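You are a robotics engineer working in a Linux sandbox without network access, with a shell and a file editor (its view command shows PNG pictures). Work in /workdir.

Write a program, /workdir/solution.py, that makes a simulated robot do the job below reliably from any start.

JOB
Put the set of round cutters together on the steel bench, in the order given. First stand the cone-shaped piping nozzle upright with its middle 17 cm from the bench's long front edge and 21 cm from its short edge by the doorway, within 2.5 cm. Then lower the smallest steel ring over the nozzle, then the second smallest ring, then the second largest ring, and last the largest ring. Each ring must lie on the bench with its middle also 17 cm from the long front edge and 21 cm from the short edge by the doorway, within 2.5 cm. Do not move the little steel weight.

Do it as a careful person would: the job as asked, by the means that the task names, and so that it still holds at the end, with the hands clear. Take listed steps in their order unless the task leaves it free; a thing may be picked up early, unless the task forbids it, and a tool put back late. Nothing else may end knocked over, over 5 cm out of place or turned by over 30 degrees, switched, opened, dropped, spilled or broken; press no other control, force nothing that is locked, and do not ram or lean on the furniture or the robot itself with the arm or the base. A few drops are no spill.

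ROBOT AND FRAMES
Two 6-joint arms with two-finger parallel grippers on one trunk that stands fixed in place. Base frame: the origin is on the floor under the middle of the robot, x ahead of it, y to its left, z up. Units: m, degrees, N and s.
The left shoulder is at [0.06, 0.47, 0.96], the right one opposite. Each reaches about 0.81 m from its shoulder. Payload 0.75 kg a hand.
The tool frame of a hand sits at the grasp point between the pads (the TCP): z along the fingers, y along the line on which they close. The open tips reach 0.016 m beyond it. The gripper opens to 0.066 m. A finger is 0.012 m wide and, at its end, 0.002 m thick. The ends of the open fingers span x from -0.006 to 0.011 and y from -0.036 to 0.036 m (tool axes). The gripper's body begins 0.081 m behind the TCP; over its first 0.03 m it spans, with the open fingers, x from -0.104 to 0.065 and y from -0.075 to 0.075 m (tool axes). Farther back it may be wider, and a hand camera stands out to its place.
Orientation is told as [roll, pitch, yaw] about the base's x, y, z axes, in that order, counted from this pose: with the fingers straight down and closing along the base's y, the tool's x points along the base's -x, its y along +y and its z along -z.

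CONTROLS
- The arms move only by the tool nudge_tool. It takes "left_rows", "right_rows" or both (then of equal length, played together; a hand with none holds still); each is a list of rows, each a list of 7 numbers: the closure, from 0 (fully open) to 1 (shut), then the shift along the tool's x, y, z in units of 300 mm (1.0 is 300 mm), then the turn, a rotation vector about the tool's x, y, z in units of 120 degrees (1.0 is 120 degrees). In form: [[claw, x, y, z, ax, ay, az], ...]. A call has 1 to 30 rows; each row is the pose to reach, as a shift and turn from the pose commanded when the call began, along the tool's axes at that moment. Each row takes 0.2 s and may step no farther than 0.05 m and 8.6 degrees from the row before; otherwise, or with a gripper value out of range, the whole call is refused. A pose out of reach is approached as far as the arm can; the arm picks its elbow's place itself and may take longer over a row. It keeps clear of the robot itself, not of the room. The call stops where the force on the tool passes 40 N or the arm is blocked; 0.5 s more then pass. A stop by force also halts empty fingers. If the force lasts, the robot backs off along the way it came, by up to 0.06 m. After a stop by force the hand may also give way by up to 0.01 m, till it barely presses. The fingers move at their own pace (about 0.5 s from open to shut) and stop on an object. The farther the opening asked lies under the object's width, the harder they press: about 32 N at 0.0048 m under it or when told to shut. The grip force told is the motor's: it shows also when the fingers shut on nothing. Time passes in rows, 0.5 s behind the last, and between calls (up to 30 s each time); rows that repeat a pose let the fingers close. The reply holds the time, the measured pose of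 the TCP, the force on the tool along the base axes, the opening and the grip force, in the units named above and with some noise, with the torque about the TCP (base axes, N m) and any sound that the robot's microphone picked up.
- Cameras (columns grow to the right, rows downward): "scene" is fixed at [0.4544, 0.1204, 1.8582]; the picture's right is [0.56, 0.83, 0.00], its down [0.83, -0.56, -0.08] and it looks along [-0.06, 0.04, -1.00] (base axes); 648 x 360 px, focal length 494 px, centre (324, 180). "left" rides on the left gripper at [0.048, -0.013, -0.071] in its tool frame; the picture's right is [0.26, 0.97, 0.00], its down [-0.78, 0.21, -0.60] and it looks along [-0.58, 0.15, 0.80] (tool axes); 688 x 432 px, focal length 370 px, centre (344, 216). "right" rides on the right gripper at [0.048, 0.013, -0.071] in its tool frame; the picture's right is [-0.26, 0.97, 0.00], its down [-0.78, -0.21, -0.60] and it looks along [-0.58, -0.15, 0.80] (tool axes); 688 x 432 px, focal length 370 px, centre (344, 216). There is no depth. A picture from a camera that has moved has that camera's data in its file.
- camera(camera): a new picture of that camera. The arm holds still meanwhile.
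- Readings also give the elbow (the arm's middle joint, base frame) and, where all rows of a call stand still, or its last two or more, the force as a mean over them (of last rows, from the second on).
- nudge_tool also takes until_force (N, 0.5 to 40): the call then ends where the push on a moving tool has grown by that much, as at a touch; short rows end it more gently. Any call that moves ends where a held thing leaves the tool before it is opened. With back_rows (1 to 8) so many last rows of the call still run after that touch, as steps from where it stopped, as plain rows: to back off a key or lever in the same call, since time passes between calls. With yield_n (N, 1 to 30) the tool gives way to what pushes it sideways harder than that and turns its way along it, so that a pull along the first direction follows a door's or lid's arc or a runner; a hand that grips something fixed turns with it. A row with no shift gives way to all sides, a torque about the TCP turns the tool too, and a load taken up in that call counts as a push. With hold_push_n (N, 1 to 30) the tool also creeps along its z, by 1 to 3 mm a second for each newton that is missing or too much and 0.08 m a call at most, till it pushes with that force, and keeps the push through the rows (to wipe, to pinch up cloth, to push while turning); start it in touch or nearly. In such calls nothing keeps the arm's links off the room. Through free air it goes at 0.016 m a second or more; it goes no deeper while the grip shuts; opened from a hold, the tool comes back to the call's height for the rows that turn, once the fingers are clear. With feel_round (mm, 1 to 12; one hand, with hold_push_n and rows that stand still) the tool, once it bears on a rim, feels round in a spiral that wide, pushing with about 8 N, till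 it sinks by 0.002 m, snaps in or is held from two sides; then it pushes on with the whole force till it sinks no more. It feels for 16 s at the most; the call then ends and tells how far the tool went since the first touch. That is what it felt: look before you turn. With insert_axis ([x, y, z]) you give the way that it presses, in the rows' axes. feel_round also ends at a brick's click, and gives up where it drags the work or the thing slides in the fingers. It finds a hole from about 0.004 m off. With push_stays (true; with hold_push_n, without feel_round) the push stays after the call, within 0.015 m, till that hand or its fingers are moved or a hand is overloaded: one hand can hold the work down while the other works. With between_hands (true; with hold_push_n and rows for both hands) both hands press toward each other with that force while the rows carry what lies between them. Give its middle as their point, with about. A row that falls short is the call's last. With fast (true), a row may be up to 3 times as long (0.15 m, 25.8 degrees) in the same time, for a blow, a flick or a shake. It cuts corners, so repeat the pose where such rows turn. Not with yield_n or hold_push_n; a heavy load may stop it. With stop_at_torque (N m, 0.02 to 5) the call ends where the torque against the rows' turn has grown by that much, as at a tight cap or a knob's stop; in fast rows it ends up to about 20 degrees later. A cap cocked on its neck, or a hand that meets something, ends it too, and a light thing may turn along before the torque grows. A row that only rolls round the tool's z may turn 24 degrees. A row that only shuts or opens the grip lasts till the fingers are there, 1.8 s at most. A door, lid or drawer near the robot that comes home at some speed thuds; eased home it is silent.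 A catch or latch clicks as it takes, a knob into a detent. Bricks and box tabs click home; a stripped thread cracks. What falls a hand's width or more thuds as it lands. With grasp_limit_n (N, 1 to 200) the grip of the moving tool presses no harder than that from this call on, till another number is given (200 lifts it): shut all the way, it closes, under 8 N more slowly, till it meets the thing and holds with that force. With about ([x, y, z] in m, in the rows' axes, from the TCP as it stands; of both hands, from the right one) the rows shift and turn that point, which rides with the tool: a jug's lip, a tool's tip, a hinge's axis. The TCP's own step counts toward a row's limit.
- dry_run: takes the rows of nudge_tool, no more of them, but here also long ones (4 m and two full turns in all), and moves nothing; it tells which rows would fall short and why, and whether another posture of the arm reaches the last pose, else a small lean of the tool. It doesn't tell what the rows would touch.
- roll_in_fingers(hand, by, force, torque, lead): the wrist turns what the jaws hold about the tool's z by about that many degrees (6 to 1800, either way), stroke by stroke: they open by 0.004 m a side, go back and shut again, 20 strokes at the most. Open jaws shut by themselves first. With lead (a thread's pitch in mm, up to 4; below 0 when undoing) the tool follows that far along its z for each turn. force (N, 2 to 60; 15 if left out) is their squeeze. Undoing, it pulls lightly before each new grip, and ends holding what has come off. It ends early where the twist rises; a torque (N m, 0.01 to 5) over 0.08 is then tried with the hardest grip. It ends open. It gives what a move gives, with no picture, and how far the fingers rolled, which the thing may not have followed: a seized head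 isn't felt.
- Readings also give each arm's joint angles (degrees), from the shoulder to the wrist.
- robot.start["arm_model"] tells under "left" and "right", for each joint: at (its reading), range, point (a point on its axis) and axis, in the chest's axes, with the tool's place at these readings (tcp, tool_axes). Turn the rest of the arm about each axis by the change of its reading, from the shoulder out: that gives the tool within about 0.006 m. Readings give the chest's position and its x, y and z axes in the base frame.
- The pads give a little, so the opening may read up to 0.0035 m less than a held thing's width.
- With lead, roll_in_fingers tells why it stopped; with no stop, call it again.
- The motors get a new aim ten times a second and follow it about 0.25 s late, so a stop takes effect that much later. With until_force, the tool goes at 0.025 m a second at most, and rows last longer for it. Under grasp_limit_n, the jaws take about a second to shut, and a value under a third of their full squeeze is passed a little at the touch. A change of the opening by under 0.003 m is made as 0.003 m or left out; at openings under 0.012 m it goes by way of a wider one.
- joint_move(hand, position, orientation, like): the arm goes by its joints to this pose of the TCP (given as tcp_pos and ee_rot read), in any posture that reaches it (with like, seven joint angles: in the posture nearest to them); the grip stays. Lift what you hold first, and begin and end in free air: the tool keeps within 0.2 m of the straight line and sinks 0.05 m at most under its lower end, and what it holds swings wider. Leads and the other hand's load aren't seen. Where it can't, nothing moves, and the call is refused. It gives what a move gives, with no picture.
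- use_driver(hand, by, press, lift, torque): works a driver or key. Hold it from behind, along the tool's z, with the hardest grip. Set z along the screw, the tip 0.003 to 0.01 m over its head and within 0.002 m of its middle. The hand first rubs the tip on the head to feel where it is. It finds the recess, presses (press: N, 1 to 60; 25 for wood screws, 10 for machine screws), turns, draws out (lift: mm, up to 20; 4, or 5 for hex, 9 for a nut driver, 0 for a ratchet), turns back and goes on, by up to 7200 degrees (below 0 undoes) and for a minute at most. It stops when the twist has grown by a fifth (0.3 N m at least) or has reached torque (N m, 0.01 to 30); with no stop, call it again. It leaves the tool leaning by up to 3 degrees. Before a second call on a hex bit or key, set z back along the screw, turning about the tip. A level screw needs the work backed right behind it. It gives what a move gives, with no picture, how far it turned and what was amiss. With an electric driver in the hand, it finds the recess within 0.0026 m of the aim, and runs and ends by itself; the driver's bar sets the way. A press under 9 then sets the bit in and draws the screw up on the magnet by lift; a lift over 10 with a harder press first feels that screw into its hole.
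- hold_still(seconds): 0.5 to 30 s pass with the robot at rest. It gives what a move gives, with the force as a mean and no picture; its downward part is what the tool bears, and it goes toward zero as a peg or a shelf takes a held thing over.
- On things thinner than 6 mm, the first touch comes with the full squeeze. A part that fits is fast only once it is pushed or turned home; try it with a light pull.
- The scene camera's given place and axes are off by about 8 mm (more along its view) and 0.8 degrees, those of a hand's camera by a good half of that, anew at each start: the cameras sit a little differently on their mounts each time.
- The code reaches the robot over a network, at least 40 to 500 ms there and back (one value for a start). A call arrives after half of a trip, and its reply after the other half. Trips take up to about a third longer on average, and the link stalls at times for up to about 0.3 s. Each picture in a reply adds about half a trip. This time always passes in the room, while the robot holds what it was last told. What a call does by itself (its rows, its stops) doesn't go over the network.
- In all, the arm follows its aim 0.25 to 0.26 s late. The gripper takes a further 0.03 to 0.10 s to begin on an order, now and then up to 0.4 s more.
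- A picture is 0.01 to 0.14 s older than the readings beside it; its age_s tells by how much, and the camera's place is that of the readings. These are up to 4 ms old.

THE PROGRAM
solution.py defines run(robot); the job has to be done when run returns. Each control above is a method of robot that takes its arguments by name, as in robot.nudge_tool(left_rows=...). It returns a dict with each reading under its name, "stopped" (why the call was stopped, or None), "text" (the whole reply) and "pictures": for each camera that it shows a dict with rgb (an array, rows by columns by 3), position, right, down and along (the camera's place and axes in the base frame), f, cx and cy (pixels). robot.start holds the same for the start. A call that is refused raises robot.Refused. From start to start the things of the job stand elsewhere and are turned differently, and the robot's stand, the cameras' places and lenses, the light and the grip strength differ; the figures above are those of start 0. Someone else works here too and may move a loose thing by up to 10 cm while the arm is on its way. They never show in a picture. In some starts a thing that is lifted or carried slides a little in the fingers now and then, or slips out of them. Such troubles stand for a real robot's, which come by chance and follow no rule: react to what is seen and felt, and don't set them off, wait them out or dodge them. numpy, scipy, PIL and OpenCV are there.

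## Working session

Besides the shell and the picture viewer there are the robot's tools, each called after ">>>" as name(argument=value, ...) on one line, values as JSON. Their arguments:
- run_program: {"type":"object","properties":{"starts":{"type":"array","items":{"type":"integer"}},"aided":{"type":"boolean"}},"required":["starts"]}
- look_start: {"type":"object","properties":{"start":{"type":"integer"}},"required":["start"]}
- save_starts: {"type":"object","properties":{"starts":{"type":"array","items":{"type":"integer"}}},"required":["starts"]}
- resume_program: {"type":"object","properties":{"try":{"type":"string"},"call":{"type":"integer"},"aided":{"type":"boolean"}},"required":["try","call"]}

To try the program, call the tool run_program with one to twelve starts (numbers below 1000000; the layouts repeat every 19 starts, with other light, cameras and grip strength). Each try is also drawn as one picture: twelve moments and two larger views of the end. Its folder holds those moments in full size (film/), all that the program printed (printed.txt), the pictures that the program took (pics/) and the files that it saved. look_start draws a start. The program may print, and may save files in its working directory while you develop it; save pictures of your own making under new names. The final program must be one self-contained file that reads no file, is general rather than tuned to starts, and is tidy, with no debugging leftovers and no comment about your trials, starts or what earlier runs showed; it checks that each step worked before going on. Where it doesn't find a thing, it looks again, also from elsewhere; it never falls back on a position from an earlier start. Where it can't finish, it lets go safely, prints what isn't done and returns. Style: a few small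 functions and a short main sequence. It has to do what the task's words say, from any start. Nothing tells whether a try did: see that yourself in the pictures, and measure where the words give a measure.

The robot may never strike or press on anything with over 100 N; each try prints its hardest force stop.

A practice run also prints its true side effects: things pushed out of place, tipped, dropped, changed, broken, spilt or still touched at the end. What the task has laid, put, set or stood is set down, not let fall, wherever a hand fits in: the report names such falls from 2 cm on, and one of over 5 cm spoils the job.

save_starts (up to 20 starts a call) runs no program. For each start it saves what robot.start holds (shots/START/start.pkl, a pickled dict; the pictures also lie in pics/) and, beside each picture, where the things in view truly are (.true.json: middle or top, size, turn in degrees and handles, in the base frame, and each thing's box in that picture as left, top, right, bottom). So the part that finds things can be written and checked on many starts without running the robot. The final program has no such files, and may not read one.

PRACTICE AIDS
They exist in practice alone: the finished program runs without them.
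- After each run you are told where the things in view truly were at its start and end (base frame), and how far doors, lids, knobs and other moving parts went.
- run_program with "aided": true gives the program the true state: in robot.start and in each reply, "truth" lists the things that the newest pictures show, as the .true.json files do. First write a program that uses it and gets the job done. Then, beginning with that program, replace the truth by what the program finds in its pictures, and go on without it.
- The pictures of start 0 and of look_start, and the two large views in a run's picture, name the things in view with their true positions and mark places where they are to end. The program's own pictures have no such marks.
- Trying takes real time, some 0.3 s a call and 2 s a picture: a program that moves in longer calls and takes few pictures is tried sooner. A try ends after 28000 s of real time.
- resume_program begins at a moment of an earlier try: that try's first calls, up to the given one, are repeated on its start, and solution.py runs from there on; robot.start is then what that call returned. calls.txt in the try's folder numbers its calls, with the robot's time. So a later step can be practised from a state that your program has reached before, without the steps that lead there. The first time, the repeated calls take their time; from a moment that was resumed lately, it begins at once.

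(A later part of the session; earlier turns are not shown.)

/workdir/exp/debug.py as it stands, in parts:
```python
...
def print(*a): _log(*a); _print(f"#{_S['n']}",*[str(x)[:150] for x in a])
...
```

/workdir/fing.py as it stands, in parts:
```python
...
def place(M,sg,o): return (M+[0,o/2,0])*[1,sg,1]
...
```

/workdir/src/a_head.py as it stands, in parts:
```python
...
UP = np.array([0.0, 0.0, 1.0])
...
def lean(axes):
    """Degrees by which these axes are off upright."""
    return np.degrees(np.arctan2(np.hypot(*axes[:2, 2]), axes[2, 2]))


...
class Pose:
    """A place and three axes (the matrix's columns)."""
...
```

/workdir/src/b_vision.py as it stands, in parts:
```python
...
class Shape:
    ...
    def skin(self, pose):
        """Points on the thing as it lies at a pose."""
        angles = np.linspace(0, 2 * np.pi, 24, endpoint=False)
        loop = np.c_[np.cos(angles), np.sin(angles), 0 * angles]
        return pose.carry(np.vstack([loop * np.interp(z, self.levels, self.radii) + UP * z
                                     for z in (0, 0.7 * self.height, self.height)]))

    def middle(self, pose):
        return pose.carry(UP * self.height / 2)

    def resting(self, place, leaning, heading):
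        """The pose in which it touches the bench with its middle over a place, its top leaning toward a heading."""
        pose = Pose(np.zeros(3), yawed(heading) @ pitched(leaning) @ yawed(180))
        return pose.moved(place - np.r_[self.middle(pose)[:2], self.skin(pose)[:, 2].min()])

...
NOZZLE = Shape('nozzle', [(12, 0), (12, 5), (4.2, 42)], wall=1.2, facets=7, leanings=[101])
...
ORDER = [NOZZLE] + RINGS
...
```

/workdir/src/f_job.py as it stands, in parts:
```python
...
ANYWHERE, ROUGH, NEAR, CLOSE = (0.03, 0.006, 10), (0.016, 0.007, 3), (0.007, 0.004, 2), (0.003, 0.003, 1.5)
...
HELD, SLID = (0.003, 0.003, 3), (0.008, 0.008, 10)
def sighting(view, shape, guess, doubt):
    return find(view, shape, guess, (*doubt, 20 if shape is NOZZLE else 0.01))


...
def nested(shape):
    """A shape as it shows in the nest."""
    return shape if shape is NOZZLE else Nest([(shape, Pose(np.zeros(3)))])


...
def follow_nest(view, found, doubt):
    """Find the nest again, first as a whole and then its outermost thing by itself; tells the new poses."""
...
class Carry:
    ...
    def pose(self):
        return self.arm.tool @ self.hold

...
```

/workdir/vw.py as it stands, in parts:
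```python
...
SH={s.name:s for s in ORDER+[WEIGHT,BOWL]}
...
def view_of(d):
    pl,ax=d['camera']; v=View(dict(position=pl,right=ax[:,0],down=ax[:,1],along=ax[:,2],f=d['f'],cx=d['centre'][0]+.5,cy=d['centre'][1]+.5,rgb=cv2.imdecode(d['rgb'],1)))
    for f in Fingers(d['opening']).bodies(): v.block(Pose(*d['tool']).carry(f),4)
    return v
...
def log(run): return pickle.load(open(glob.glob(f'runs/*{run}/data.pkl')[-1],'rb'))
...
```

```bash
cd /workdir && for r in runs/015* runs/016* runs/017* runs/018* runs/019*; do echo "== $r"; grep -E "^(SURVEY|Trouble|PLAN|    \[)" $r/log.txt | grep -v SURVEY | awk '/^PLAN/{p=$0; getline; print p, $0; next}{print}' | cut -c1-130 | grep -B1 -A1 Trouble | head -40; done
```

```text
== runs/015_start1
== runs/015_start11
== runs/015_start4
== runs/015_start9
== runs/016_start0
PLAN 44 mm  l -30 s1.8     [652. 234. 900.] [486. 168.] offset [-3.5  0.9  3.4] twist [1.6 2.6 0. ]
Trouble: the nest is not seen through the 44 mm ring
PLAN 44 mm  l -30 s1.7     [650. 234. 900.] [486. 168.] offset [-2.2 -1.6 -1.7] twist [2.3 3.6 0. ]
Trouble: the 44 mm ring is no longer where it was
PLAN 44 mm  l -25 s1.2     [626. 284. 900.] [486. 168.] offset [-1.1 -1.8 -1.5] twist [2.3 0.9 0. ]
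Trouble: the nest is not seen through the 44 mm ring
PLAN 44 mm  l -25 s1.2     [628. 282. 900.] [486. 168.] offset [-17.4  -7.8   1. ] twist [-0.   0.4  0. ]
Trouble: the nest is not seen through the 44 mm ring
PLAN 44 mm  l -25 s1.2     [628. 282. 900.] [486. 168.] offset [ -4.6 -11.4  -3.8] twist [-0.1 -0.9  0. ]
Trouble: the nest is not seen through the 44 mm ring
PLAN 44 mm  l -25 s1.2     [630. 274. 900.] [486. 168.] offset [-17.7 -12.4  -4.5] twist [-5.9 -2.1  0. ]
PLAN 44 mm  l -30 s1.8     [649.8 284.5 906.7] [486. 168.] offset [-17.7 -12.4  -4.5] twist [ 4.1 -1.3  0. ]
Trouble: the nest is not seen through the 44 mm ring
PLAN 44 mm  l -25 s1.2     [630. 270. 900.] [486. 168.] offset [-5.5 -1.7 -6.2] twist [ 3.1 -1.1  0. ]
Trouble: the nozzle does not lie in its place
PLAN nozzle l +10 s0.1     [486. 166. 900.] [484.4 166.6] offset [-0.5 -3.6  2.6] twist [1.  1.3 0. ]
PLAN 44 mm  l -25 s1.8     [630. 270. 900.] [484. 164.] offset [-3.2 -0.6 -0.4] twist [2.3 1.4 0. ]
Trouble: the nozzle does not lie in its place
PLAN nozzle l +10 s0.1     [486. 164. 900.] [484.4 166.6] offset [-2.8 -2.7  3.2] twist [0.8 2.9 0. ]
PLAN 44 mm  l -25 s1.3     [630. 270. 900.] [480. 166.] offset [-9.5  1.2  4.3] twist [1.5 2.6 0. ]
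Trouble: the nozzle does not lie in its place
PLAN nozzle l +10 s0.2     [480. 166. 900.] [484.4 166.6] offset [ 0.  -3.4  2.5] twist [1.2 0.7 0. ]
PLAN 44 mm  l -25 s1.4     [630. 270. 900.] [484. 166.] offset [-5.8 -0.3 -1.1] twist [2.8 0.8 0. ]
Trouble: the nozzle does not lie in its place
PLAN nozzle l +10 s0.1     [484. 166. 900.] [484.4 166.6] offset [ 3.1 -0.9  4.1] twist [ 4.  -0.8  0. ]
PLAN 44 mm  l -25 s1.6     [630. 270. 900.] [488. 164.] offset [-2.9 -0.9  2.7] twist [2.2 2.2 0. ]
Trouble: the nozzle does not lie in its place
== runs/016_start11
PLAN nozzle l +25 s0.9     [520. 256. 900.] [553.5 104.1] offset [0. 0. 0.] twist [0. 0. 0.]
Trouble: the nozzle is no longer where it was
PLAN nozzle l +25 s0.9     [468. 224. 900.] [553.5 104.1] offset [-1.9 -3.7 -1.8] twist [-1.5 -0.3  0. ]
PLAN 44 mm  l -35 s2.2     [652. 192. 900.] [554. 102.] offset [-2.4 -3.2 -1.5] twist [-1.  -0.9  0. ]
Trouble: the nest is not seen through the 44 mm ring
PLAN nozzle l +25 s6.3     [512.  70. 900.] [553.5 104.1] offset [-3.2 -4.9 -5.4] twist [-1.3 -1.2  0. ]
--
PLAN 64 mm  l -35 s2.8     [502.  24. 900.] [550.  96.] offset [ 0.8 -4.8  0.6] twist [-2.8 -1.8  0. ]
Trouble: something is in the way of the left hand
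PLAN 64 mm  l -35 s2.5     [500.  22. 900.] [548.  98.] offset [ 0.3  2.2 -8.6] twist [-0.7 -1.2  0. ]
Trouble: the nest is not seen through the 64 mm ring
PLAN 64 mm  l -35 s2.5     [500.  24. 900.] [550.  96.] offset [-3.1  2.1 -3.7] twist [-1.2 -0.9  0. ]
Trouble: the 64 mm ring does not go over the 54 mm ring
PLAN 64 mm  l -30 s2.5     [498.  24. 900.] [548.  98.] offset [-3.5  3.6 -2.8] twist [-1.2 -0.9  0. ]
Trouble: the 64 mm ring is no longer where it was
PLAN 64 mm  l -30 s2.4     [498.  24. 900.] [548.  98.] offset [-0.6  5.6 -6.4] twist [1.3 2.8 0. ]
Trouble: the 64 mm ring is no longer where it was
PLAN 64 mm  l -25 s1.9     [498.  24. 900.] [548.  98.] offset [-5.9 10.8 -7.2] twist [2.4 6.9 0. ]
== runs/017_start0
== runs/017_start10
PLAN 64 mm  l -35/-1 s3.8     [530.  -4. 900.] [526. 132.] offset [-2.7  1.   7.3] twist [3.1 1.9 0. ]
Trouble: the 64 mm ring does not go over the 54 mm ring
PLAN 64 mm  l -35/-1 s4.4     [528.   0. 900.] [526. 134.] offset [-6.   3.7  2. ] twist [2.3 1.6 0. ]
PLAN 74 mm  l -25/1 s1.3     [444.  -8. 900.] [524. 130.] offset [-5.5  3.8  2.2] twist [2.3 1.3 0. ]
Trouble: the 74 mm ring is not seen in the hand
PLAN 74 mm  l -35/1 s2.0     [440.  -6. 900.] [524. 130.] offset [-2.8  0.7  5.3] twist [2.4 1.7 0. ]
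== runs/017_start2
== runs/017_start9
PLAN 54 mm  r -10/0 s0.1     [ 340. -150.  900.] [ 416. -238.] offset [ 2.  12.9 -4.1] twist [-2.1 -1.2  0. ]
Trouble: the right arm stopped in row 5 (right hand): the held thing left the tool; the commanded pose is now the measured one
PLAN 54 mm  r -10/0 s0.9     [ 330. -160.  900.] [ 416. -238.] offset [-1.4 12.6  3.3] twist [-1.5 -0.5  0. ]
== runs/018_start14
PLAN 44 mm  r +50/0 s6.7 ASIDE     [ 662. -118.  900.] [386.  86.] offset [4.6 6.2 4.2] twist [ 5.8 -2.5  0. ]
Trouble: the 44 mm ring is no longer where it was
PLAN 44 mm  r -30/0 s9.1     [ 598. -174.  900.] [514. -16.] offset [-3.4 12.1  2.1] twist [7.8 1.1 0. ]
== runs/018_start2
PLAN nozzle l +40/0 s2.1     [576.  72. 900.] [433.3 -75.7] offset [0. 0. 0.] twist [0. 0. 0.]
Trouble: the cameras differ on the place of the nozzle; looking again
PLAN nozzle l +40/0 s2.8     [576.  72. 900.] [433.3 -75.7] offset [29.3 10.8 11.5] twist [ 4.2 -1.1  0. ]
--
PLAN 74 mm  r -20/-1 s0.8     [282. -98. 900.] [438. -72.] offset [17.7 13.5  4.1] twist [-1.1  1.4  0. ]
Trouble: the 74 mm ring is no longer where it was
PLAN 74 mm  r -30/-1 s1.7     [ 288. -162.  900.] [438. -72.] offset [18.2 13.8  4.5] twist [-1.9  1.7  0. ]
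Trouble: the 74 mm ring does not go over the 64 mm ring
PLAN 74 mm  r -20/-1 s1.9     [ 282. -162.  900.] [438. -72.] offset [19.5 12.   5.1] twist [-1.3  1.6  0. ]
== runs/018_start5
PLAN 54 mm  r -30/0 s7.9     [480. -62. 900.] [588. -74.] offset [ 8.6 -1.9 -2.5] twist [-2.9 -1.5  0. ]
Trouble: the right arm stopped in row 4 (right hand): the force on the tool passed its limit at 40 N (the readings are from after 
PLAN 54 mm  r -30/0 s6.4     [474. -44. 900.] [588. -74.] offset [9.7 0.2 1.8] twist [-1.4 -2.9  0. ]
Trouble: the right arm stopped in row 3 (right hand): the force on the tool passed its limit at 40 N (the readings are from after 
PLAN 54 mm  r -30/0 s6.9     [492. -30. 900.] [588. -74.] offset [ 9.6 -0.4  1.3] twist [-1.7 -2.3  0. ]
Trouble: the right arm stopped in row 4 (right hand): the force on the tool passed its limit at 40 N (the readings are from after 
PLAN 54 mm  r -35/0 s7.8     [516. -12. 900.] [588. -74.] offset [ 8.  -1.3  0.9] twist [-1.8 -1.2  0. ]
PLAN 64 mm  r -40/1 s4.1     [ 524. -142.  900.] [590. -70.] offset [ 7.1 -3.1  0.6] twist [-2.5 -1.2  0. ]
Trouble: the nest is not seen through the ring in the hand
PLAN 64 mm  r -40/1 s4.9     [ 526. -146.  900.] [590. -70.] offset [ 8. -1. -5.] twist [-2.8 -1.2  0. ]
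Trouble: the 64 mm ring is no longer where it was
PLAN 64 mm  r -40/-1 s3.8     [ 502. -206.  900.] [590. -72.] offset [ 7.  -3.8 -0. ] twist [-2.8 -1.2  0. ]
== runs/018_start6
== runs/019_start2
PLAN nozzle l +40/0 s2.1     [576.  72. 900.] [433.3 -75.7] offset [0. 0. 0.] twist [0. 0. 0.]
Trouble: the cameras differ on the place of the nozzle; looking again
PLAN nozzle l +40/0 s3.3     [576.  72. 900.] [433.3 -75.7] offset [28.9 10.9 12. ] twist [ 3.9 -1.2  0. ]
--
PLAN 74 mm  r -20/-1 s0.8     [282. -98. 900.] [444. -76.] offset [20.4 11.5  2.9] twist [-2.   1.7  0. ]
Trouble: the 74 mm ring is not in its place
PLAN 74 mm  r +15/-1 s12.2 ASIDE     [446. -78. 900.] [326. -64.] offset [20.8 12.5  3.8] twist [-2.   1.7  0. ]
Trouble: the 74 mm ring is not where it seemed to be
PLAN 74 mm  r -30/-1 s2.9     [526. -78. 900.] [442. -84.] offset [20.8 12.5  3.8] twist [-2.   1.7  0. ]
--
PLAN 74 mm  r +15/-1 s0.4 ASIDE     [458.9 -94.4 929.3] [326. -64.] offset [20.8 12.5  3.8] twist [-2.   1.7  0. ]
Trouble: the 74 mm ring is not where it seemed to be
PLAN 74 mm  l -35/1 s1.8     [487.5  -8.2 900. ] [442. -84.] offset [20.8 12.5  3.8] twist [-4.4  4.1  0. ]
--
PLAN 74 mm  l -35/1 s1.8     [448.7  65.9 962. ] [442. -84.] offset [20.8 12.5  3.8] twist [-4.4  4.1  0. ]
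Trouble: the 74 mm ring is not where it seemed to be
PLAN 74 mm  l -35/1 s1.8     [493.  123.4 900. ] [442. -84.] offset [20.8 12.5  3.8] twist [-4.4  4.1  0. ]
--
PLAN 74 mm  l -45/1 s7.9 lean 43>0     [523.4 134.  924.3] [442. -84.] offset [20.8 12.5  3.8] twist [-4.4  4.1  0. ]
Trouble: the 74 mm ring is not where it seemed to be
PLAN 74 mm  l -35/1 s1.7     [456.1  52.1 900. ] [442. -84.] offset [20.8 12.5  3.8] twist [-4.4  4.1  0. ]
--
PLAN 74 mm  l -40/1 s2.7 lean 16>0     [317.7 149.2 920.2] [442. -84.] offset [20.8 12.5  3.8] twist [-4.4  4.1  0. ]
Trouble: the 74 mm ring is not where it seemed to be
PLAN 74 mm  l -35/1 s1.8     [302.7 107.7 900. ] [442. -84.] offset [20.8 12.5  3.8] twist [-4.4  4.1  0. ]
--
PLAN 74 mm  l -35/1 s1.7 lean 34>0     [345.4 200.3 912.2] [442. -84.] offset [20.8 12.5  3.8] twist [-4.4  4.1  0. ]
Trouble: the 74 mm ring is not where it seemed to be
PLAN 74 mm  l -35/1 s1.9     [320.1 170.  900. ] [442. -84.] offset [20.8 12.5  3.8] twist [-4.4  4.1  0. ]
--
PLAN 74 mm  l -40/1 s4.4 lean 88>0     [375.4 248.9 947.1] [442. -84.] offset [20.8 12.5  3.8] twist [-4.4  4.1  0. ]
Trouble: the 74 mm ring is not where it seemed to be
== runs/019_start9
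PLAN 54 mm  r -10/0 s0.1     [ 340. -150.  900.] [ 414. -238.] offset [ 3.1 10.4 -4.4] twist [-1.9 -1.2  0. ]
Trouble: the nest is not seen through the ring in the hand
PLAN 54 mm  r -10/0 s0.9     [ 342. -152.  900.] [ 414. -246.] offset [-1.7 11.8  2.9] twist [-1.5 -0.8  0. ]
Trouble: the 54 mm ring has turned in the fingers
PLAN 54 mm  r -20/0 s1.4     [ 346. -148.  900.] [ 414. -252.] offset [-1.4 13.2  2.6] twist [-1.9 -1.3  0. ]
PLAN 64 mm  r -10/-1 s0.1     [ 330. -246.  900.] [ 416. -246.] offset [ 1.6 13.7  1. ] twist [-1.3 -1.2  0. ]
Trouble: the nest is not seen through the ring in the hand
PLAN 64 mm  r -20/-1 s1.0     [ 330. -246.  900.] [ 412. -256.] offset [ 0.2 11.2  2.4] twist [-2.2 -1.3  0. ]
Trouble: the 64 mm ring is not seen in the hand
PLAN 64 mm  r +0/-1 s12.6 ASIDE     [ 419.6 -255.   900. ] [ 326. -124.] offset [ 0.9 10.9 -2.1] twist [-1.6 -1.   0. ]
Trouble: something is in the way of the right hand
PLAN 64 mm  r +0/1 s12.9 ASIDE     [ 408.2 -265.3  900. ] [ 506. -304.] offset [ 0.9 10.9 -2.1] twist [-2.7  8.7  0. ]
--
PLAN 64 mm  r -5/1 s20.3 ASIDE lean 30>0     [ 440.3 -238.4  859.8] [ 506. -304.] offset [ 0.9 10.9 -2.1] twist [-2.7  8.7  0. ]
Trouble: the 64 mm ring is not where it seemed to be
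PLAN 64 mm  r +10/-1 s1.5 ASIDE     [ 449.6 -264.4  900. ] [ 506. -304.] offset [ 0.9 10.9 -2.1] twist [-2.7  8.7  0. ]
--
PLAN 64 mm  r -10/1 s13.3 ASIDE lean 35>0     [ 428.1 -239.7  892.7] [ 326. -124.] offset [ 0.9 10.9 -2.1] twist [0.1 1.8 0. ]
Trouble: the 64 mm ring is not where it seemed to be
PLAN 64 mm  r +0/1 s12.9 ASIDE     [ 425.4 -249.8  900. ] [ 506. -304.] offset [ 0.9 10.9 -2.1] twist [-0.3 -4.8  0. ]
PLAN 74 mm  r -10/-1 s0.1     [ 244. -182.  900.] [ 418. -256.] offset [ 0.9 10.9 -2.1] twist [-2.2 -2.3  0. ]
Trouble: the nest is not seen through the ring in the hand
PLAN 74 mm  r -20/-1 s0.9     [ 246. -190.  900.] [ 414. -278.] offset [ 2.2 11.7 -0.3] twist [-1.8 -1.   0. ]
Trouble: the 74 mm ring is not seen in the hand
PLAN 74 mm  r +0/1 s12.6 ASIDE     [ 401.5 -275.1  900. ] [ 356. -154.] offset [-0.7 10.6 -1.2] twist [-1.7 -1.5  0. ]grep: runs/015_start1/log.txt: No such file or directory
grep: runs/015_start11/log.txt: No such file or directory
grep: runs/015_start4/log.txt: No such file or directory
grep: runs/015_start9/log.txt: No such file or directory
```

```bash
cd /workdir && cat > tk.py <<'E'
from vw import *
for run,idx in (('019_start9',[122,123,124,125,127,129,130,98,114,96]),('018_start5',[17,41,59,66]),('018_start14',[17,40]),('017_start0',[10,17,24,30])):
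    L=log(run)
    for i in idx:
        d=L[i]; f=d['fits'][0]; shape=SH[f['shape'] if isinstance(f['shape'],str) else f['shape'][0][0]]; v=view_of(d); out=[]
        for dz in (-8,-4,0,4,8):
            s=sighting(v,nested(shape),Pose(f['guess'][0]+dz*UP/1000),(.008,.0015,.7)); out.append('%+d: %.2f z%+.0f l%.0f'%(dz,s.support,(s.pose.place[2]-f['guess'][0][2])*1000,lean(s.pose.axes)))
        print(run,i,shape.name[:2],' | '.join(out),flush=True)
E
export OMP_NUM_THREADS=1 OPENBLAS_NUM_THREADS=1; python tk.py; grep -h "read_nest$" runs/01[78]*/log.txt | awk '{k=$1; if(k!=p) print $2,$4,$6; p=k}' | sort | awk '{a[$1]=a[$1]" "$2}END{for(k in a)print k,a[k]}'
```

```text
019_start9 122 74 -8: 0.67 z-7 l0 | -4: 0.65 z-2 l1 | +0: 0.65 z-0 l1 | +4: 0.65 z+3 l1 | +8: 0.61 z+6 l1
019_start9 123 74 -8: 0.69 z-5 l1 | -4: 0.71 z-4 l1 | +0: 0.67 z+1 l1 | +4: 0.65 z+3 l1 | +8: 0.64 z+6 l1
019_start9 124 74 -8: 0.66 z-10 l0 | -4: 0.68 z-3 l0 | +0: 0.66 z-1 l0 | +4: 0.64 z+2 l0 | +8: 0.60 z+6 l1
019_start9 125 74 -8: 0.64 z-9 l0 | -4: 0.65 z-6 l0 | +0: 0.66 z-0 l0 | +4: 0.63 z+2 l0 | +8: 0.64 z+7 l0
019_start9 127 74 -8: 0.76 z-14 l1 | -4: 0.61 z-7 l1 | +0: 0.62 z+2 l0 | +4: 0.65 z+6 l0 | +8: 0.66 z+6 l0
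019_start9 129 74 -8: 0.68 z-10 l1 | -4: 0.65 z-3 l1 | +0: 0.65 z+2 l0 | +4: 0.67 z+5 l0 | +8: 0.66 z+7 l0
019_start9 130 74 -8: 0.65 z-7 l0 | -4: 0.64 z-4 l0 | +0: 0.64 z-2 l0 | +4: 0.64 z+2 l0 | +8: 0.64 z+7 l0
019_start9 98 64 -8: 0.82 z-7 l1 | -4: 0.80 z-5 l0 | +0: 0.90 z-3 l0 | +4: 0.90 z-2 l0 | +8: 0.89 z-2 l0
019_start9 114 64 -8: 0.81 z-7 l0 | -4: 0.84 z-5 l0 | +0: 0.86 z-2 l0 | +4: 0.84 z-2 l0 | +8: 0.79 z-1 l0
019_start9 96 64 -8: 0.83 z-13 l1 | -4: 0.82 z-8 l1 | +0: 0.77 z-1 l1 | +4: 0.80 z+2 l1 | +8: 0.80 z+5 l1
018_start5 17 44 -8: 0.70 z-3 l1 | -4: 0.83 z+0 l1 | +0: 0.86 z+1 l1 | +4: 0.87 z+2 l1 | +8: 0.85 z+2 l1
018_start5 41 54 -8: 0.80 z-5 l0 | -4: 0.88 z-0 l0 | +0: 0.89 z-0 l0 | +4: 0.88 z+0 l0 | +8: 0.87 z+0 l0
018_start5 59 64 -8: 0.80 z-8 l0 | -4: 0.82 z-7 l1 | +0: 0.82 z-3 l1 | +4: 0.88 z+0 l0 | +8: 0.88 z+0 l0
018_start5 66 74 -8: 0.79 z-10 l1 | -4: 0.88 z-1 l1 | +0: 0.88 z-0 l0 | +4: 0.88 z-0 l0 | +8: 0.88 z+0 l0
018_start14 17 44 -8: 0.68 z-6 l0 | -4: 0.78 z-1 l0 | +0: 0.78 z+0 l0 | +4: 0.77 z+1 l0 | +8: 0.76 z+1 l0
018_start14 40 74 -8: 0.79 z-8 l0 | -4: 0.94 z-0 l0 | +0: 0.94 z-0 l0 | +4: 0.94 z-0 l0 | +8: 0.94 z+0 l1
017_start0 10 44 -8: 0.65 z-5 l1 | -4: 0.76 z-1 l0 | +0: 0.76 z+0 l0 | +4: 0.75 z+1 l0 | +8: 0.72 z+3 l0
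017_start0 17 54 -8: 0.79 z-10 l0 | -4: 0.79 z-2 l0 | +0: 0.84 z+1 l0 | +4: 0.82 z+2 l0 | +8: 0.79 z+4 l0
017_start0 24 64 -8: 0.70 z-12 l0 | -4: 0.80 z-3 l0 | +0: 0.83 z+1 l0 | +4: 0.84 z+2 l0 | +8: 0.84 z+2 l0
017_start0 30 74 -8: 0.74 z-11 l0 | -4: 0.84 z-3 l0 | +0: 0.85 z-1 l0 | +4: 0.85 z-1 l0 | +8: 0.82 z-0 l1
Nest44  0.76 0.77 0.78 0.79 0.81 0.82 0.84 0.86 0.87 0.87 0.88
Nest54  0.77 0.77 0.83 0.85 0.88 0.89 0.90 0.90 0.93 0.94
Nest64  0.84 0.85 0.85 0.86 0.86 0.88 0.88 0.89 0.91 0.93
Nest74  0.82 0.85 0.86 0.87 0.88 0.89 0.94
nozzle  0.64 0.65 0.67 0.70 0.71 0.76 0.79
```

```bash
cd /workdir && cat > tk.py <<'E'
from vw import *
def hyp(v,shape,place,D=(0.02,0.002,6)):
    G=[('nest',nested(shape),Pose(place),(.008,.0015,.7)),('flat',shape,Pose(place),(.03,.0015,.7)),('top',shape,Pose(place+.028*UP),(.02,.003,7))]
    G+=[('l%d'%l,shape,shape.resting(place,l,h),(.02,.003,7)) for l in shape.leanings for h in range(0,360,30)]
    B={}
    for n,s,g,D in G:
        r=sighting(v,s,g,D); z=(shape.skin(r.pose)[:,2].min()-place[2])*1000
        if z>-5 and (n not in B or r.score>B[n][0].score): B[n]=(r,z)
    return ' | '.join('%s %.2f/%.2f z%+.0f l%.0f'%(n,s.score,s.support,z,lean(s.pose.axes)) for n,(s,z) in B.items())
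for run in sys.argv[1:]:
    L=log(run)
    for i,d in enumerate(L):
        if not d['fits']: continue
        f=d['fits'][0]
        if f['by']=='read_nest':
            shape=SH[f['shape'] if isinstance(f['shape'],str) else f['shape'][0][0]]; v=view_of(d); place=f['pose'][0]
            if run=='019_start9' and i>120:
                print(run,i,'PERCHED',hyp(v,shape,f['guess'][0]),flush=True); continue
            if shape is not NOZZLE: print(run,i,'there ',shape.name[:2],hyp(v,shape,place),flush=True)
            if shape is not ORDER[-1]: n=ORDER[ORDER.index(shape)+1]; print(run,i,'absent',n.name[:2],hyp(v,n,place),flush=True)
E
export OMP_NUM_THREADS=1 OPENBLAS_NUM_THREADS=1; (python tk.py 019_start9 018_start6 > /tmp/k1.txt &  python tk.py 018_start14 017_start0 018_start2 > /tmp/k2.txt; wait); cat /tmp/k1.txt /tmp/k2.txt | sort -k3,4
```

```text
019_start9 122 PERCHED nest 0.35/0.65 z-0 l1 | flat 0.36/0.67 z-1 l1 | top 0.44/0.81 z+6 l24 | l25 0.51/0.82 z+6 l24 | l90 0.25/0.55 z-2 l88
019_start9 123 PERCHED nest 0.34/0.67 z+0 l1 | flat 0.36/0.66 z-2 l1 | top 0.44/0.82 z+6 l24 | l25 0.49/0.82 z+6 l24 | l90 0.26/0.57 z-2 l95
019_start9 124 PERCHED nest 0.34/0.66 z-1 l0 | flat 0.37/0.68 z-2 l1 | top 0.44/0.84 z+2 l24 | l25 0.52/0.82 z+2 l24 | l90 0.20/0.51 z-3 l91
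019_start9 125 PERCHED nest 0.36/0.66 z-1 l0 | flat 0.34/0.65 z-1 l1 | top 0.40/0.80 z+6 l24 | l25 0.47/0.81 z+6 l24 | l90 0.20/0.52 z-1 l89
019_start9 126 PERCHED nest 0.31/0.62 z-2 l0 | flat 0.33/0.66 z-4 l1 | top 0.34/0.70 z+10 l15 | l25 0.38/0.72 z+8 l15 | l90 0.18/0.49 z-5 l90
019_start9 127 PERCHED nest 0.31/0.62 z+2 l0 | flat 0.35/0.66 z+2 l0 | top 0.37/0.71 z+13 l16 | l25 0.37/0.70 z+7 l19 | l90 0.21/0.51 z-3 l94
019_start9 128 PERCHED nest 0.35/0.70 z+0 l1 | flat 0.36/0.67 z-3 l0 | top 0.38/0.70 z+21 l11 | l25 0.45/0.77 z+2 l24 | l90 0.26/0.58 z+1 l87
019_start9 129 PERCHED nest 0.32/0.65 z+2 l0 | flat 0.37/0.68 z-2 l1 | top 0.49/0.85 z+10 l24 | l25 0.49/0.83 z+9 l24 | l90 0.28/0.65 z-4 l116
019_start9 130 PERCHED nest 0.33/0.64 z-2 l0 | flat 0.32/0.64 z-3 l1 | top 0.42/0.81 z+9 l24 | l25 0.42/0.80 z+9 l24 | l90 0.19/0.50 z-2 l88
017_start0 4 absent 44 nest -0.22/0.10 z-0 l0 | flat 0.05/0.39 z-1 l0 | top 0.30/0.68 z+28 l4 | l25 0.14/0.54 z-3 l29 | l90 0.16/0.56 z-3 l97
018_start14 9 absent 44 nest -0.23/0.12 z-0 l0 | flat 0.13/0.45 z-1 l0 | top 0.36/0.74 z+34 l6 | l25 0.23/0.58 z-2 l25 | l90 0.17/0.55 z+4 l75
018_start2 8 absent 44 nest -0.19/0.12 z-0 l0 | flat 0.07/0.41 z-0 l1 | top 0.30/0.68 z+28 l4 | l25 0.15/0.53 z-5 l27 | l90 0.26/0.78 z+1 l75
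018_start6 4 absent 44 nest -0.16/0.17 z-0 l0 | flat 0.14/0.45 z-0 l0 | top 0.38/0.73 z+30 l5 | l25 0.22/0.56 z+2 l19 | l90 0.23/0.61 z+5 l71
019_start9 4 absent 44 nest -0.18/0.13 z-0 l0 | flat 0.07/0.45 z+0 l0 | top -0.00/0.00 z+23 l11 | l25 0.14/0.77 z+5 l15 | l90 0.28/0.71 z+1 l83
017_start0 10 absent 54 nest 0.00/0.31 z-0 l0 | flat 0.36/0.69 z-0 l1 | top 0.10/0.47 z+25 l1 | l25 0.15/0.56 z-1 l37 | l90 0.08/0.40 z-2 l84
018_start14 17 absent 54 nest 0.04/0.35 z-0 l0 | flat 0.31/0.71 z+0 l0 | top 0.14/0.66 z+21 l15 | l25 0.21/0.68 z+2 l17 | l90 0.07/0.45 z+1 l77
018_start2 14 absent 54 nest -0.06/0.24 z-0 l0 | flat 0.36/0.78 z-0 l0 | top 0.09/0.51 z+22 l12 | l25 0.09/0.44 z-5 l17 | l90 0.10/0.47 z+0 l85
018_start6 10 absent 54 nest -0.03/0.28 z+0 l0 | flat 0.50/0.82 z-1 l0 | top 0.14/0.51 z+20 l13 | l25 0.37/0.83 z-0 l0 | l90 0.10/0.45 z+0 l86
019_start9 10 absent 54 nest 0.00/0.30 z-1 l0 | flat 0.17/0.48 z-2 l0 | top -0.00/0.40 z+11 l3 | l25 0.17/0.51 z-4 l19 | l90 0.05/0.37 z-3 l94
019_start9 20 absent 54 nest 0.03/0.33 z-1 l1 | flat 0.14/0.44 z-2 l0 | top -0.03/0.33 z+15 l3 | l25 0.10/0.42 z-3 l18 | l90 0.18/0.51 z+2 l79
019_start9 39 absent 54 nest -0.05/0.26 z-0 l0 | flat 0.14/0.45 z-2 l1 | top 0.33/0.71 z+21 l5 | l25 0.06/0.47 z-3 l6 | l90 0.30/0.73 z+1 l87
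017_start0 17 absent 64 nest -0.02/0.29 z-0 l0 | flat 0.36/0.71 z-0 l0 | top -0.02/0.52 z-2 l16 | l25 0.17/0.54 z-5 l13 | l90 0.11/0.43 z+1 l90
018_start14 24 absent 64 nest -0.03/0.27 z-1 l0 | flat 0.27/0.57 z-1 l0 | top 0.00/0.48 z+2 l12 | l25 0.18/0.55 z-3 l10 | l90 0.09/0.43 z+5 l84
018_start2 21 absent 64 nest -0.01/0.29 z-1 l0 | flat 0.19/0.50 z+2 l1 | top 0.04/0.49 z+3 l15 | l25 0.20/0.54 z-0 l13 | l90 0.08/0.40 z+5 l91
018_start6 17 absent 64 nest -0.01/0.30 z-0 l0 | flat 0.21/0.54 z-3 l2 | top 0.00/0.48 z+5 l5 | l25 0.18/0.54 z-3 l14 | l90 0.13/0.45 z+6 l88
019_start9 60 absent 64 nest 0.08/0.39 z-1 l0 | flat 0.25/0.55 z+0 l0 | top 0.04/0.43 z+9 l10 | l25 0.15/0.48 z-4 l22 | l90 0.12/0.44 z+4 l82
019_start9 75 absent 64 nest -0.00/0.30 z-1 l0 | flat 0.24/0.55 z-2 l1 | top 0.06/0.48 z+5 l14 | l25 0.22/0.55 z-2 l17 | l90 0.18/0.52 z+5 l82
017_start0 24 absent 74 nest -0.00/0.30 z-1 l0 | flat 0.17/0.50 z-4 l0 | top 0.02/0.54 z-4 l16 | l25 0.19/0.55 z-5 l18 | l90 0.12/0.46 z+3 l88
018_start14 31 absent 74 nest -0.01/0.30 z-1 l0 | flat 0.21/0.51 z-2 l1 | top 0.08/0.55 z+3 l9 | l25 0.21/0.56 z+2 l8 | l90 0.14/0.46 z+3 l88
018_start2 28 absent 74 nest 0.01/0.32 z+1 l0 | flat 0.20/0.53 z-4 l1 | top 0.05/0.53 z+0 l14 | l25 0.20/0.53 z-1 l17 | l90 0.16/0.48 z-4 l92
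018_start2 31 absent 74 nest 0.00/0.31 z-1 l0 | flat 0.22/0.55 z-4 l0 | top 0.07/0.54 z+1 l13 | l25 0.22/0.56 z-4 l17 | l90 0.16/0.47 z-4 l95
018_start2 45 absent 74 nest 0.00/0.31 z-1 l0 | flat 0.20/0.53 z-4 l1 | top 0.02/0.50 z+1 l16 | l25 0.22/0.55 z-1 l15 | l90 0.15/0.47 z+2 l91
018_start6 25 absent 74 nest -0.01/0.29 z-1 l0 | flat 0.20/0.53 z-5 l0 | top 0.08/0.51 z+6 l8 | l25 0.21/0.56 z-5 l17 | l90 0.16/0.51 z+6 l89
019_start9 114 absent 74 nest 0.03/0.33 z-1 l0 | flat 0.26/0.58 z-2 l1 | top 0.08/0.53 z+2 l13 | l25 0.23/0.56 z-5 l22 | l90 0.28/0.60 z+3 l86
019_start9 98 absent 74 nest 0.08/0.39 z-2 l0 | flat 0.23/0.54 z-0 l1 | top 0.09/0.54 z+6 l6 | l25 0.20/0.52 z-5 l25 | l90 0.21/0.55 z-4 l97
017_start0 10 there  44 nest 0.46/0.76 z-0 l0 | flat 0.46/0.76 z-0 l0 | top 0.14/0.44 z+26 l3 | l25 0.38/0.76 z+1 l0 | l90 0.13/0.44 z-2 l79
018_start14 17 there  44 nest 0.48/0.78 z-0 l0 | flat 0.48/0.78 z-0 l0 | top 0.22/0.53 z+25 l7 | l25 0.40/0.79 z+0 l0 | l90 0.15/0.45 z-4 l88
018_start2 14 there  44 nest 0.52/0.82 z-0 l0 | flat 0.52/0.82 z-0 l0 | top 0.20/0.75 z+4 l2 | l25 0.48/0.86 z+1 l1 | l90 0.21/0.52 z-2 l94
018_start6 10 there  44 nest 0.57/0.87 z-0 l0 | flat 0.57/0.87 z-0 l0 | top 0.38/0.72 z+28 l4 | l25 0.50/0.89 z+1 l0 | l90 0.21/0.51 z-0 l90
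019_start9 10 there  44 nest 0.46/0.76 z-0 l0 | flat 0.46/0.76 z-0 l0 | top 0.21/0.51 z+29 l2 | l25 0.39/0.71 z-4 l19 | l90 0.22/0.53 z-2 l91
019_start9 20 there  44 nest 0.47/0.77 z-0 l0 | flat 0.47/0.77 z-0 l0 | top 0.21/0.54 z+23 l18 | l25 0.39/0.78 z+1 l0 | l90 0.23/0.53 z-1 l89
019_start9 39 there  44 nest 0.53/0.83 z-0 l0 | flat 0.53/0.84 z-0 l0 | top 0.18/0.48 z+29 l2 | l25 0.45/0.83 z+1 l0 | l90 0.20/0.51 z-3 l91
017_start0 17 there  54 nest 0.53/0.83 z+0 l0 | flat 0.42/0.75 z-2 l2 | top 0.20/0.51 z+28 l6 | l25 0.45/0.83 z-0 l5
018_start14 24 there  54 nest 0.63/0.93 z+0 l0 | flat 0.44/0.74 z+0 l0 | top 0.24/0.55 z+29 l1 | l25 0.54/0.90 z-4 l12
018_start2 21 there  54 nest 0.54/0.84 z-0 l0 | flat 0.47/0.77 z+0 l0 | top 0.21/0.51 z+29 l3 | l25 0.53/0.89 z-1 l8 | l90 0.22/0.53 z-3 l91
018_start6 17 there  54 nest 0.60/0.90 z-0 l0 | flat 0.55/0.89 z-0 l2 | top 0.29/0.90 z+0 l3 | l25 0.53/0.92 z-1 l3 | l90 0.19/0.49 z-4 l95
019_start9 60 there  54 nest 0.53/0.83 z-0 l0 | flat 0.40/0.70 z+0 l0 | top 0.21/0.53 z+17 l10 | l25 0.31/0.69 z-4 l19 | l90 0.24/0.55 z-3 l92
019_start9 75 there  54 nest 0.50/0.80 z-0 l0 | flat 0.45/0.75 z-1 l1 | top 0.30/0.82 z+2 l9 | l25 0.48/0.81 z+1 l9 | l90 0.23/0.54 z-5 l93
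017_start0 24 there  64 nest 0.54/0.84 z-0 l0 | flat 0.48/0.78 z-0 l0 | top 0.19/0.50 z+21 l10 | l25 0.44/0.83 z-5 l10 | l90 0.07/0.37 z+1 l86
018_start14 31 there  64 nest 0.62/0.93 z-0 l0 | flat 0.53/0.84 z-0 l1 | top 0.26/0.56 z+29 l1 | l25 0.40/0.84 z-1 l1
018_start2 28 there  64 nest 0.55/0.85 z+0 l0 | flat 0.53/0.83 z-0 l0 | top 0.19/0.49 z+27 l7 | l25 0.41/0.79 z-5 l12
018_start2 31 there  64 nest 0.60/0.90 z+0 l0 | flat 0.52/0.85 z-1 l2 | top 0.21/0.52 z+28 l5 | l25 0.46/0.82 z-5 l14
018_start2 45 there  64 nest 0.55/0.85 z-0 l0 | flat 0.51/0.81 z+0 l0 | top 0.21/0.53 z+17 l14 | l25 0.47/0.85 z-4 l10
018_start6 25 there  64 nest 0.58/0.88 z-0 l0 | flat 0.42/0.79 z-2 l3 | top 0.21/0.51 z+27 l5 | l25 0.44/0.85 z-4 l8
019_start9 114 there  64 nest 0.53/0.83 z-0 l0 | flat 0.49/0.79 z-1 l1 | top 0.26/0.82 z+3 l1 | l25 0.48/0.85 z-4 l12 | l90 0.21/0.54 z-5 l85
019_start9 98 there  64 nest 0.50/0.80 z-0 l0 | flat 0.38/0.69 z-0 l0 | top 0.26/0.56 z+27 l1 | l25 0.35/0.75 z+2 l1
017_start0 30 there  74 nest 0.55/0.85 z-0 l0 | flat 0.48/0.78 z-1 l0 | top 0.21/0.52 z+29 l5 | l25 0.36/0.75 z-5 l13 | l90 0.08/0.39 z+1 l84
018_start14 40 there  74 nest 0.64/0.94 z-0 l0 | flat 0.56/0.86 z-0 l0 | top 0.27/0.60 z+21 l13 | l25 0.41/0.86 z-1 l1 | l90 0.15/0.51 z+0 l95
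018_start2 51 there  74 nest 0.59/0.89 z-0 l0 | flat 0.53/0.83 z-0 l1 | top 0.19/0.49 z+28 l5 | l25 0.38/0.77 z-4 l10 | l90 0.14/0.46 z-0 l88
018_start6 31 there  74 nest 0.58/0.88 z-0 l0 | flat 0.48/0.80 z-1 l2 | top 0.23/0.58 z+10 l20 | l25 0.43/0.82 z-3 l10 | l90 0.15/0.46 z+1 l92
```

```bash
cd /workdir && cat > tk2.py <<'E'
# low pictures: held ring with and without the nest as a screen
from vw import *
np.set_printoptions(precision=1,suppress=True)
for run in sys.argv[1:]:
    L=log(run); prev=None
    for i,d in enumerate(L):
        F=d['fits']; fn=[f for f in F if f['by']=='follow_nest']
        if not F or F[0]['by']!='check' or not fn or not d['truth']: 
            if F and F[0]['by']!='check': prev=None
            continue
        shape=SH[F[0]['shape']]; before=Pose(*fn[0]['guess']); found={SH[n]:before@Pose(*p) for n,p in fn[0]['shape']}; inner=next(iter(found))
        if inner is NOZZLE: continue
        T={('r%d'%round(max(o['size'][:2])*1000)):o for o in d['truth'] if o['name']=='pastry ring'}
        a,b=T.get('r'+shape.name[:2]),T.get('r'+inner.name[:2])
        if not(a and b): continue
        true=(np.array(a['centre'])-b['centre'])*1000
        if true[2]>34: continue
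        out=[]
        for screened in (0,1):
            v=view_of(d); v.screens=list(found.items())*screened
            s=sighting(v,shape,Pose(*F[0]['guess']),HELD); v.screens=[(shape,s.pose)]
            try: g=follow_nest(v,found,NEAR)[inner]
            except Trouble: out.append('lost'); continue
            out.append('%s ask %.0f sup %.2f'%((shape.middle(s.pose)-inner.middle(g))*1000-true,lean(g.axes.T@s.pose.axes),s.support))
        print(run[-6:],i,shape.name[:2],'true',true,'tilt %.0f'%a['tilt'],'|',' | '.join(out),flush=True)
E
export OMP_NUM_THREADS=1 OPENBLAS_NUM_THREADS=1; (python tk2.py 019_start9 > /tmp/k1.txt &  python tk2.py 019_start2 > /tmp/k2.txt; wait); cat /tmp/k1.txt /tmp/k2.txt
```

```text
start9 14 54 true [-1.  1. 16.] tilt 0 | [ 0.3 -0.2 -0.2] ask 2 sup 0.69 | [ 0.3 -0.2 -0.2] ask 2 sup 0.79
start9 16 54 true [-1.  2. 19.] tilt 0 | [ 1.2 -0.6 -1.5] ask 2 sup 0.75 | [ 0.9 -0.7 -1.3] ask 3 sup 0.86
start9 18 54 true [ 0. -1. 16.] tilt 0 | lost | [-0.  -1.2 -1.4] ask 2 sup 0.79
start9 24 54 true [ 2.  1. 14.] tilt 15 | [ 4.3  2.4 -8.4] ask 3 sup 0.61 | [ 1.7  1.6 -4.3] ask 4 sup 0.54
start9 26 54 true [ 3.  2. 16.] tilt 17 | [-0.9 -0.7 -1.5] ask 16 sup 0.68 | [-1.  -0.6 -1.2] ask 16 sup 0.79
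start9 28 54 true [ 3.  2. 15.] tilt 15 | [-2.4  0.5  0.5] ask 15 sup 0.65 | [-2.  -0.7 -0. ] ask 15 sup 0.81
start9 30 54 true [ 3.  2. 18.] tilt 15 | [ 0.   1.3 -2.1] ask 17 sup 0.72 | [-0.   1.3 -2.1] ask 17 sup 0.78
start9 32 54 true [ 2.  2. 14.] tilt 15 | [ 1.8 -1.1 -0.9] ask 18 sup 0.64 | [ 1.7 -1.2 -1. ] ask 17 sup 0.74
start9 34 54 true [ 3.  2. 16.] tilt 16 | [-1.   0.  -1.3] ask 17 sup 0.70 | [-1.   0.3  0.1] ask 17 sup 0.75
start9 36 54 true [ 2.  3. 19.] tilt 15 | [ 0.4 -0.3 -1.1] ask 16 sup 0.70 | [ 0.4 -0.2 -1. ] ask 16 sup 0.78
start9 43 54 true [ 0. -1. 15.] tilt 0 | [-0.3  0.3 -0.4] ask 7 sup 0.79 | [ 0.6 -0.4 -1.2] ask 1 sup 0.81
start9 45 54 true [-2. -1. 17.] tilt 7 | [-0.2  0.9 -4.9] ask 5 sup 0.70 | [ 0.  -0.2 -1.2] ask 7 sup 0.66
start9 47 54 true [ 2.  0. 14.] tilt 12 | [-0.   0.  -0.2] ask 11 sup 0.75 | [0.5 0.6 0.1] ask 2 sup 0.66
start9 49 54 true [ 2. -1. 18.] tilt 3 | [-0.5  0.  -1. ] ask 3 sup 0.77 | [-0.5 -0.  -1. ] ask 3 sup 0.78
start9 51 54 true [ 1.  2. 14.] tilt 2 | [-0.3 -0.2 -0.7] ask 2 sup 0.81 | [-0.3 -0.2 -0.8] ask 2 sup 0.86
start9 53 54 true [ 3. -2. 28.] tilt 8 | [-0.5  0.8 -1.7] ask 5 sup 0.74 | [-0.9  0.7 -2.5] ask 4 sup 0.76
start9 55 54 true [ 1. -2. 16.] tilt 6 | [-0.6  0.6 -2.1] ask 8 sup 0.79 | [-0.1  0.3 -0.7] ask 9 sup 0.80
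start9 57 54 true [ 2.  1. 16.] tilt 6 | [-0.7 -0.6 -1.4] ask 9 sup 0.79 | [-0.1 -0.1 -0.1] ask 9 sup 0.79
start9 58 54 true [-1. -2. 16.] tilt 2 | [ 0.5  1.3 -2.1] ask 6 sup 0.76 | [ 0.6  0.8 -0.5] ask 2 sup 0.71
start9 64 64 true [-1.  1. 15.] tilt 0 | [ 0.6 -1.6  0.7] ask 4 sup 0.75 | [ 0.7 -1.5  0.7] ask 4 sup 0.79
start9 66 64 true [-1.  1. 15.] tilt 1 | [ 0.5 -0.   3.8] ask 2 sup 0.65 | [-1.6  4.7  3.6] ask 3 sup 0.68
start9 68 64 true [ 0.  0. 10.] tilt 3 | [-6.2 -2.6  5.3] ask 4 sup 0.71 | [-5.2 -5.5  6.1] ask 3 sup 0.76
start9 70 64 true [ 3. -2. 22.] tilt 15 | [-3.9  2.7 -1. ] ask 4 sup 0.57 | [ 0.2  4.4 -8.9] ask 4 sup 0.50
start9 72 64 true [ 8. -2. 22.] tilt 24 | [ -0.2   0.4 -13.1] ask 2 sup 0.49 | [  1.2  -1.3 -13.8] ask 3 sup 0.53
start9 79 64 true [-1.  0. 13.] tilt 1 | [-1.7 -0.7 -3.8] ask 7 sup 0.79 | [-0.2 -0.5 -0.4] ask 3 sup 0.69
start9 81 64 true [-2.  2. 15.] tilt 12 | [-1.1  3.5 -5. ] ask 4 sup 0.62 | [-5.  -2.2  0.7] ask 5 sup 0.67
start9 83 64 true [-2.  1. 14.] tilt 6 | [-4.5 -3.  -2.3] ask 6 sup 0.69 | [-4.7 -4.1 -3.5] ask 6 sup 0.77
start9 85 64 true [ 2.  3. 26.] tilt 10 | [-7.4 -5.1 -7.4] ask 3 sup 0.76 | [-7.6 -2.8 -5.1] ask 7 sup 0.75
start9 102 74 true [-1.  1. 12.] tilt 0 | [3.4 1.1 0.3] ask 3 sup 0.72 | [ 0.9 -0.6 -0.6] ask 1 sup 0.78
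start9 104 74 true [ 1.  2. 15.] tilt 9 | [ 3.1 -0.9 -2.1] ask 1 sup 0.84 | [ 3.2 -2.9  3.8] ask 4 sup 0.79
start9 106 74 true [-1.  2. 13.] tilt 4 | [ 2.1 -2.2  1.6] ask 3 sup 0.73 | [-2.  -3.7  2. ] ask 2 sup 0.77
start9 108 74 true [ 6.  0. 23.] tilt 19 | [-3.8  7.3 -0.3] ask 6 sup 0.67 | [-2.9  2.8 -0.9] ask 5 sup 0.72
start9 110 74 true [ 9.  5. 20.] tilt 29 | [-1.6 -0.8 10.4] ask 27 sup 0.76 | [ 2.7 -1.8  9.5] ask 31 sup 0.82
start9 112 74 true [19. 11. 24.] tilt 48 | lost | lost
start9 118 74 true [-1.  1. 28.] tilt 2 | [ 4.  -0.5  7.8] ask 3 sup 0.81 | [ 4.  -0.5  7.8] ask 3 sup 0.81
start2 15 54 true [-1.  0. 16.] tilt 1 | [-0.  -0.2 -1.1] ask 3 sup 0.81 | [-0.  -0.3 -1.1] ask 3 sup 0.79
start2 17 54 true [ 0.  1. 18.] tilt 1 | [-1.5 -1.  -1.1] ask 5 sup 0.82 | [-1.5 -1.1 -1.1] ask 4 sup 0.80
start2 19 54 true [ 1.  2. 15.] tilt 9 | [-0.2  0.1 -0.7] ask 9 sup 0.81 | [-0.2  0.2 -0.8] ask 9 sup 0.83
start2 21 54 true [ 2. -5. 30.] tilt 1 | [ 0.7  1.1 -1.2] ask 2 sup 0.75 | [ 0.6  1.1 -1.2] ask 2 sup 0.77
start2 23 54 true [ 1.  1. 16.] tilt 1 | [-0.5 -0.2 -0.1] ask 1 sup 0.83 | [-0.5 -0.2 -0.1] ask 0 sup 0.83
start2 25 54 true [ 1.  0. 24.] tilt 2 | [ 0.2 -0.9 -1.3] ask 5 sup 0.78 | [ 0.3 -0.9 -1.4] ask 4 sup 0.81
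start2 27 54 true [ 0.  2. 17.] tilt 4 | [-0.3  0.2 -0.7] ask 3 sup 0.84 | [-0.3  0.2 -0.7] ask 3 sup 0.87
start2 29 54 true [ 1.  1. 17.] tilt 5 | [ 0.2 -0.7 -1.8] ask 4 sup 0.81 | [ 0.2 -0.8 -1.9] ask 4 sup 0.82
start2 35 64 true [-1.  1. 14.] tilt 1 | [-0.1  0.2 -1.3] ask 1 sup 0.70 | [-0.   0.1 -1.5] ask 2 sup 0.83
start2 37 64 true [-2.  1. 16.] tilt 1 | [ 0.1  0.4 -0.2] ask 2 sup 0.78 | [ 0.1  0.4 -0.2] ask 2 sup 0.83
start2 39 64 true [ 2.  1. 31.] tilt 2 | [ 0.4 -0.3 -4.2] ask 2 sup 0.80 | [ 0.4 -0.3 -4.2] ask 2 sup 0.80
start2 41 64 true [ 0. -3. 31.] tilt 2 | [ 0.8 -1.6 -4.6] ask 3 sup 0.80 | [ 0.8 -1.6 -4.6] ask 3 sup 0.80
start2 43 64 true [-1.  2. 19.] tilt 3 | [ 0.1 -3.9 -6.2] ask 3 sup 0.74 | [ 0.3 -3.9 -6.4] ask 2 sup 0.87
start2 45 64 true [ 0. -1. 28.] tilt 3 | [0.1 0.2 0. ] ask 4 sup 0.78 | [ 0.1  0.2 -0.1] ask 4 sup 0.77
start2 47 64 true [-1.  2. 19.] tilt 2 | [-0.4  0.4 -1. ] ask 2 sup 0.67 | [-0.4  0.4 -0.9] ask 2 sup 0.81
start2 49 64 true [ 0.  1. 17.] tilt 2 | [-0.7 -1.7 -4.4] ask 3 sup 0.75 | [-1.  -2.9 -4.9] ask 4 sup 0.83
start2 55 74 true [ 1.  0. 15.] tilt 1 | [-0.7  0.5  0.8] ask 2 sup 0.69 | [-0.6  0.9  0.3] ask 2 sup 0.68
start2 57 74 true [-1. -3. 30.] tilt 1 | [-0.1 -0.9  0.1] ask 2 sup 0.76 | [-0.1 -0.9  0.1] ask 2 sup 0.76
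start2 59 74 true [ 0.  0. 12.] tilt 2 | [-0.7 -1.1 -1. ] ask 4 sup 0.62 | [ 1.  -0.1  0.9] ask 1 sup 0.69
start2 61 74 true [ 2. -2. 30.] tilt 1 | [ 0.3 -1.7 -1. ] ask 1 sup 0.79 | [ 0.3 -1.7 -1. ] ask 1 sup 0.79
start2 63 74 true [ 0.  1. 14.] tilt 0 | [ 0.6 -6.6  1.1] ask 3 sup 0.61 | [-0.5 -0.3  2.2] ask 3 sup 0.71
start2 65 74 true [ 1.  0. 12.] tilt 1 | [ 4.2 -0.3  4.9] ask 3 sup 0.63 | [ -0.5 -10.3  -0.9] ask 3 sup 0.70
start2 67 74 true [-1.  1. 12.] tilt 1 | [-0.2 -7.9  0.3] ask 1 sup 0.68 | [1.2 5.7 1. ] ask 3 sup 0.69
start2 69 74 true [-1.  2.  9.] tilt 1 | [-1.1 -7.1  7. ] ask 1 sup 0.73 | [ 0.3 -0.6  8.3] ask 3 sup 0.71
start2 70 74 true [ 0.  2. 11.] tilt 9 | [-0.2  0.2  4.5] ask 2 sup 0.67 | [-3.4  3.7 -4. ] ask 2 sup 0.60
```

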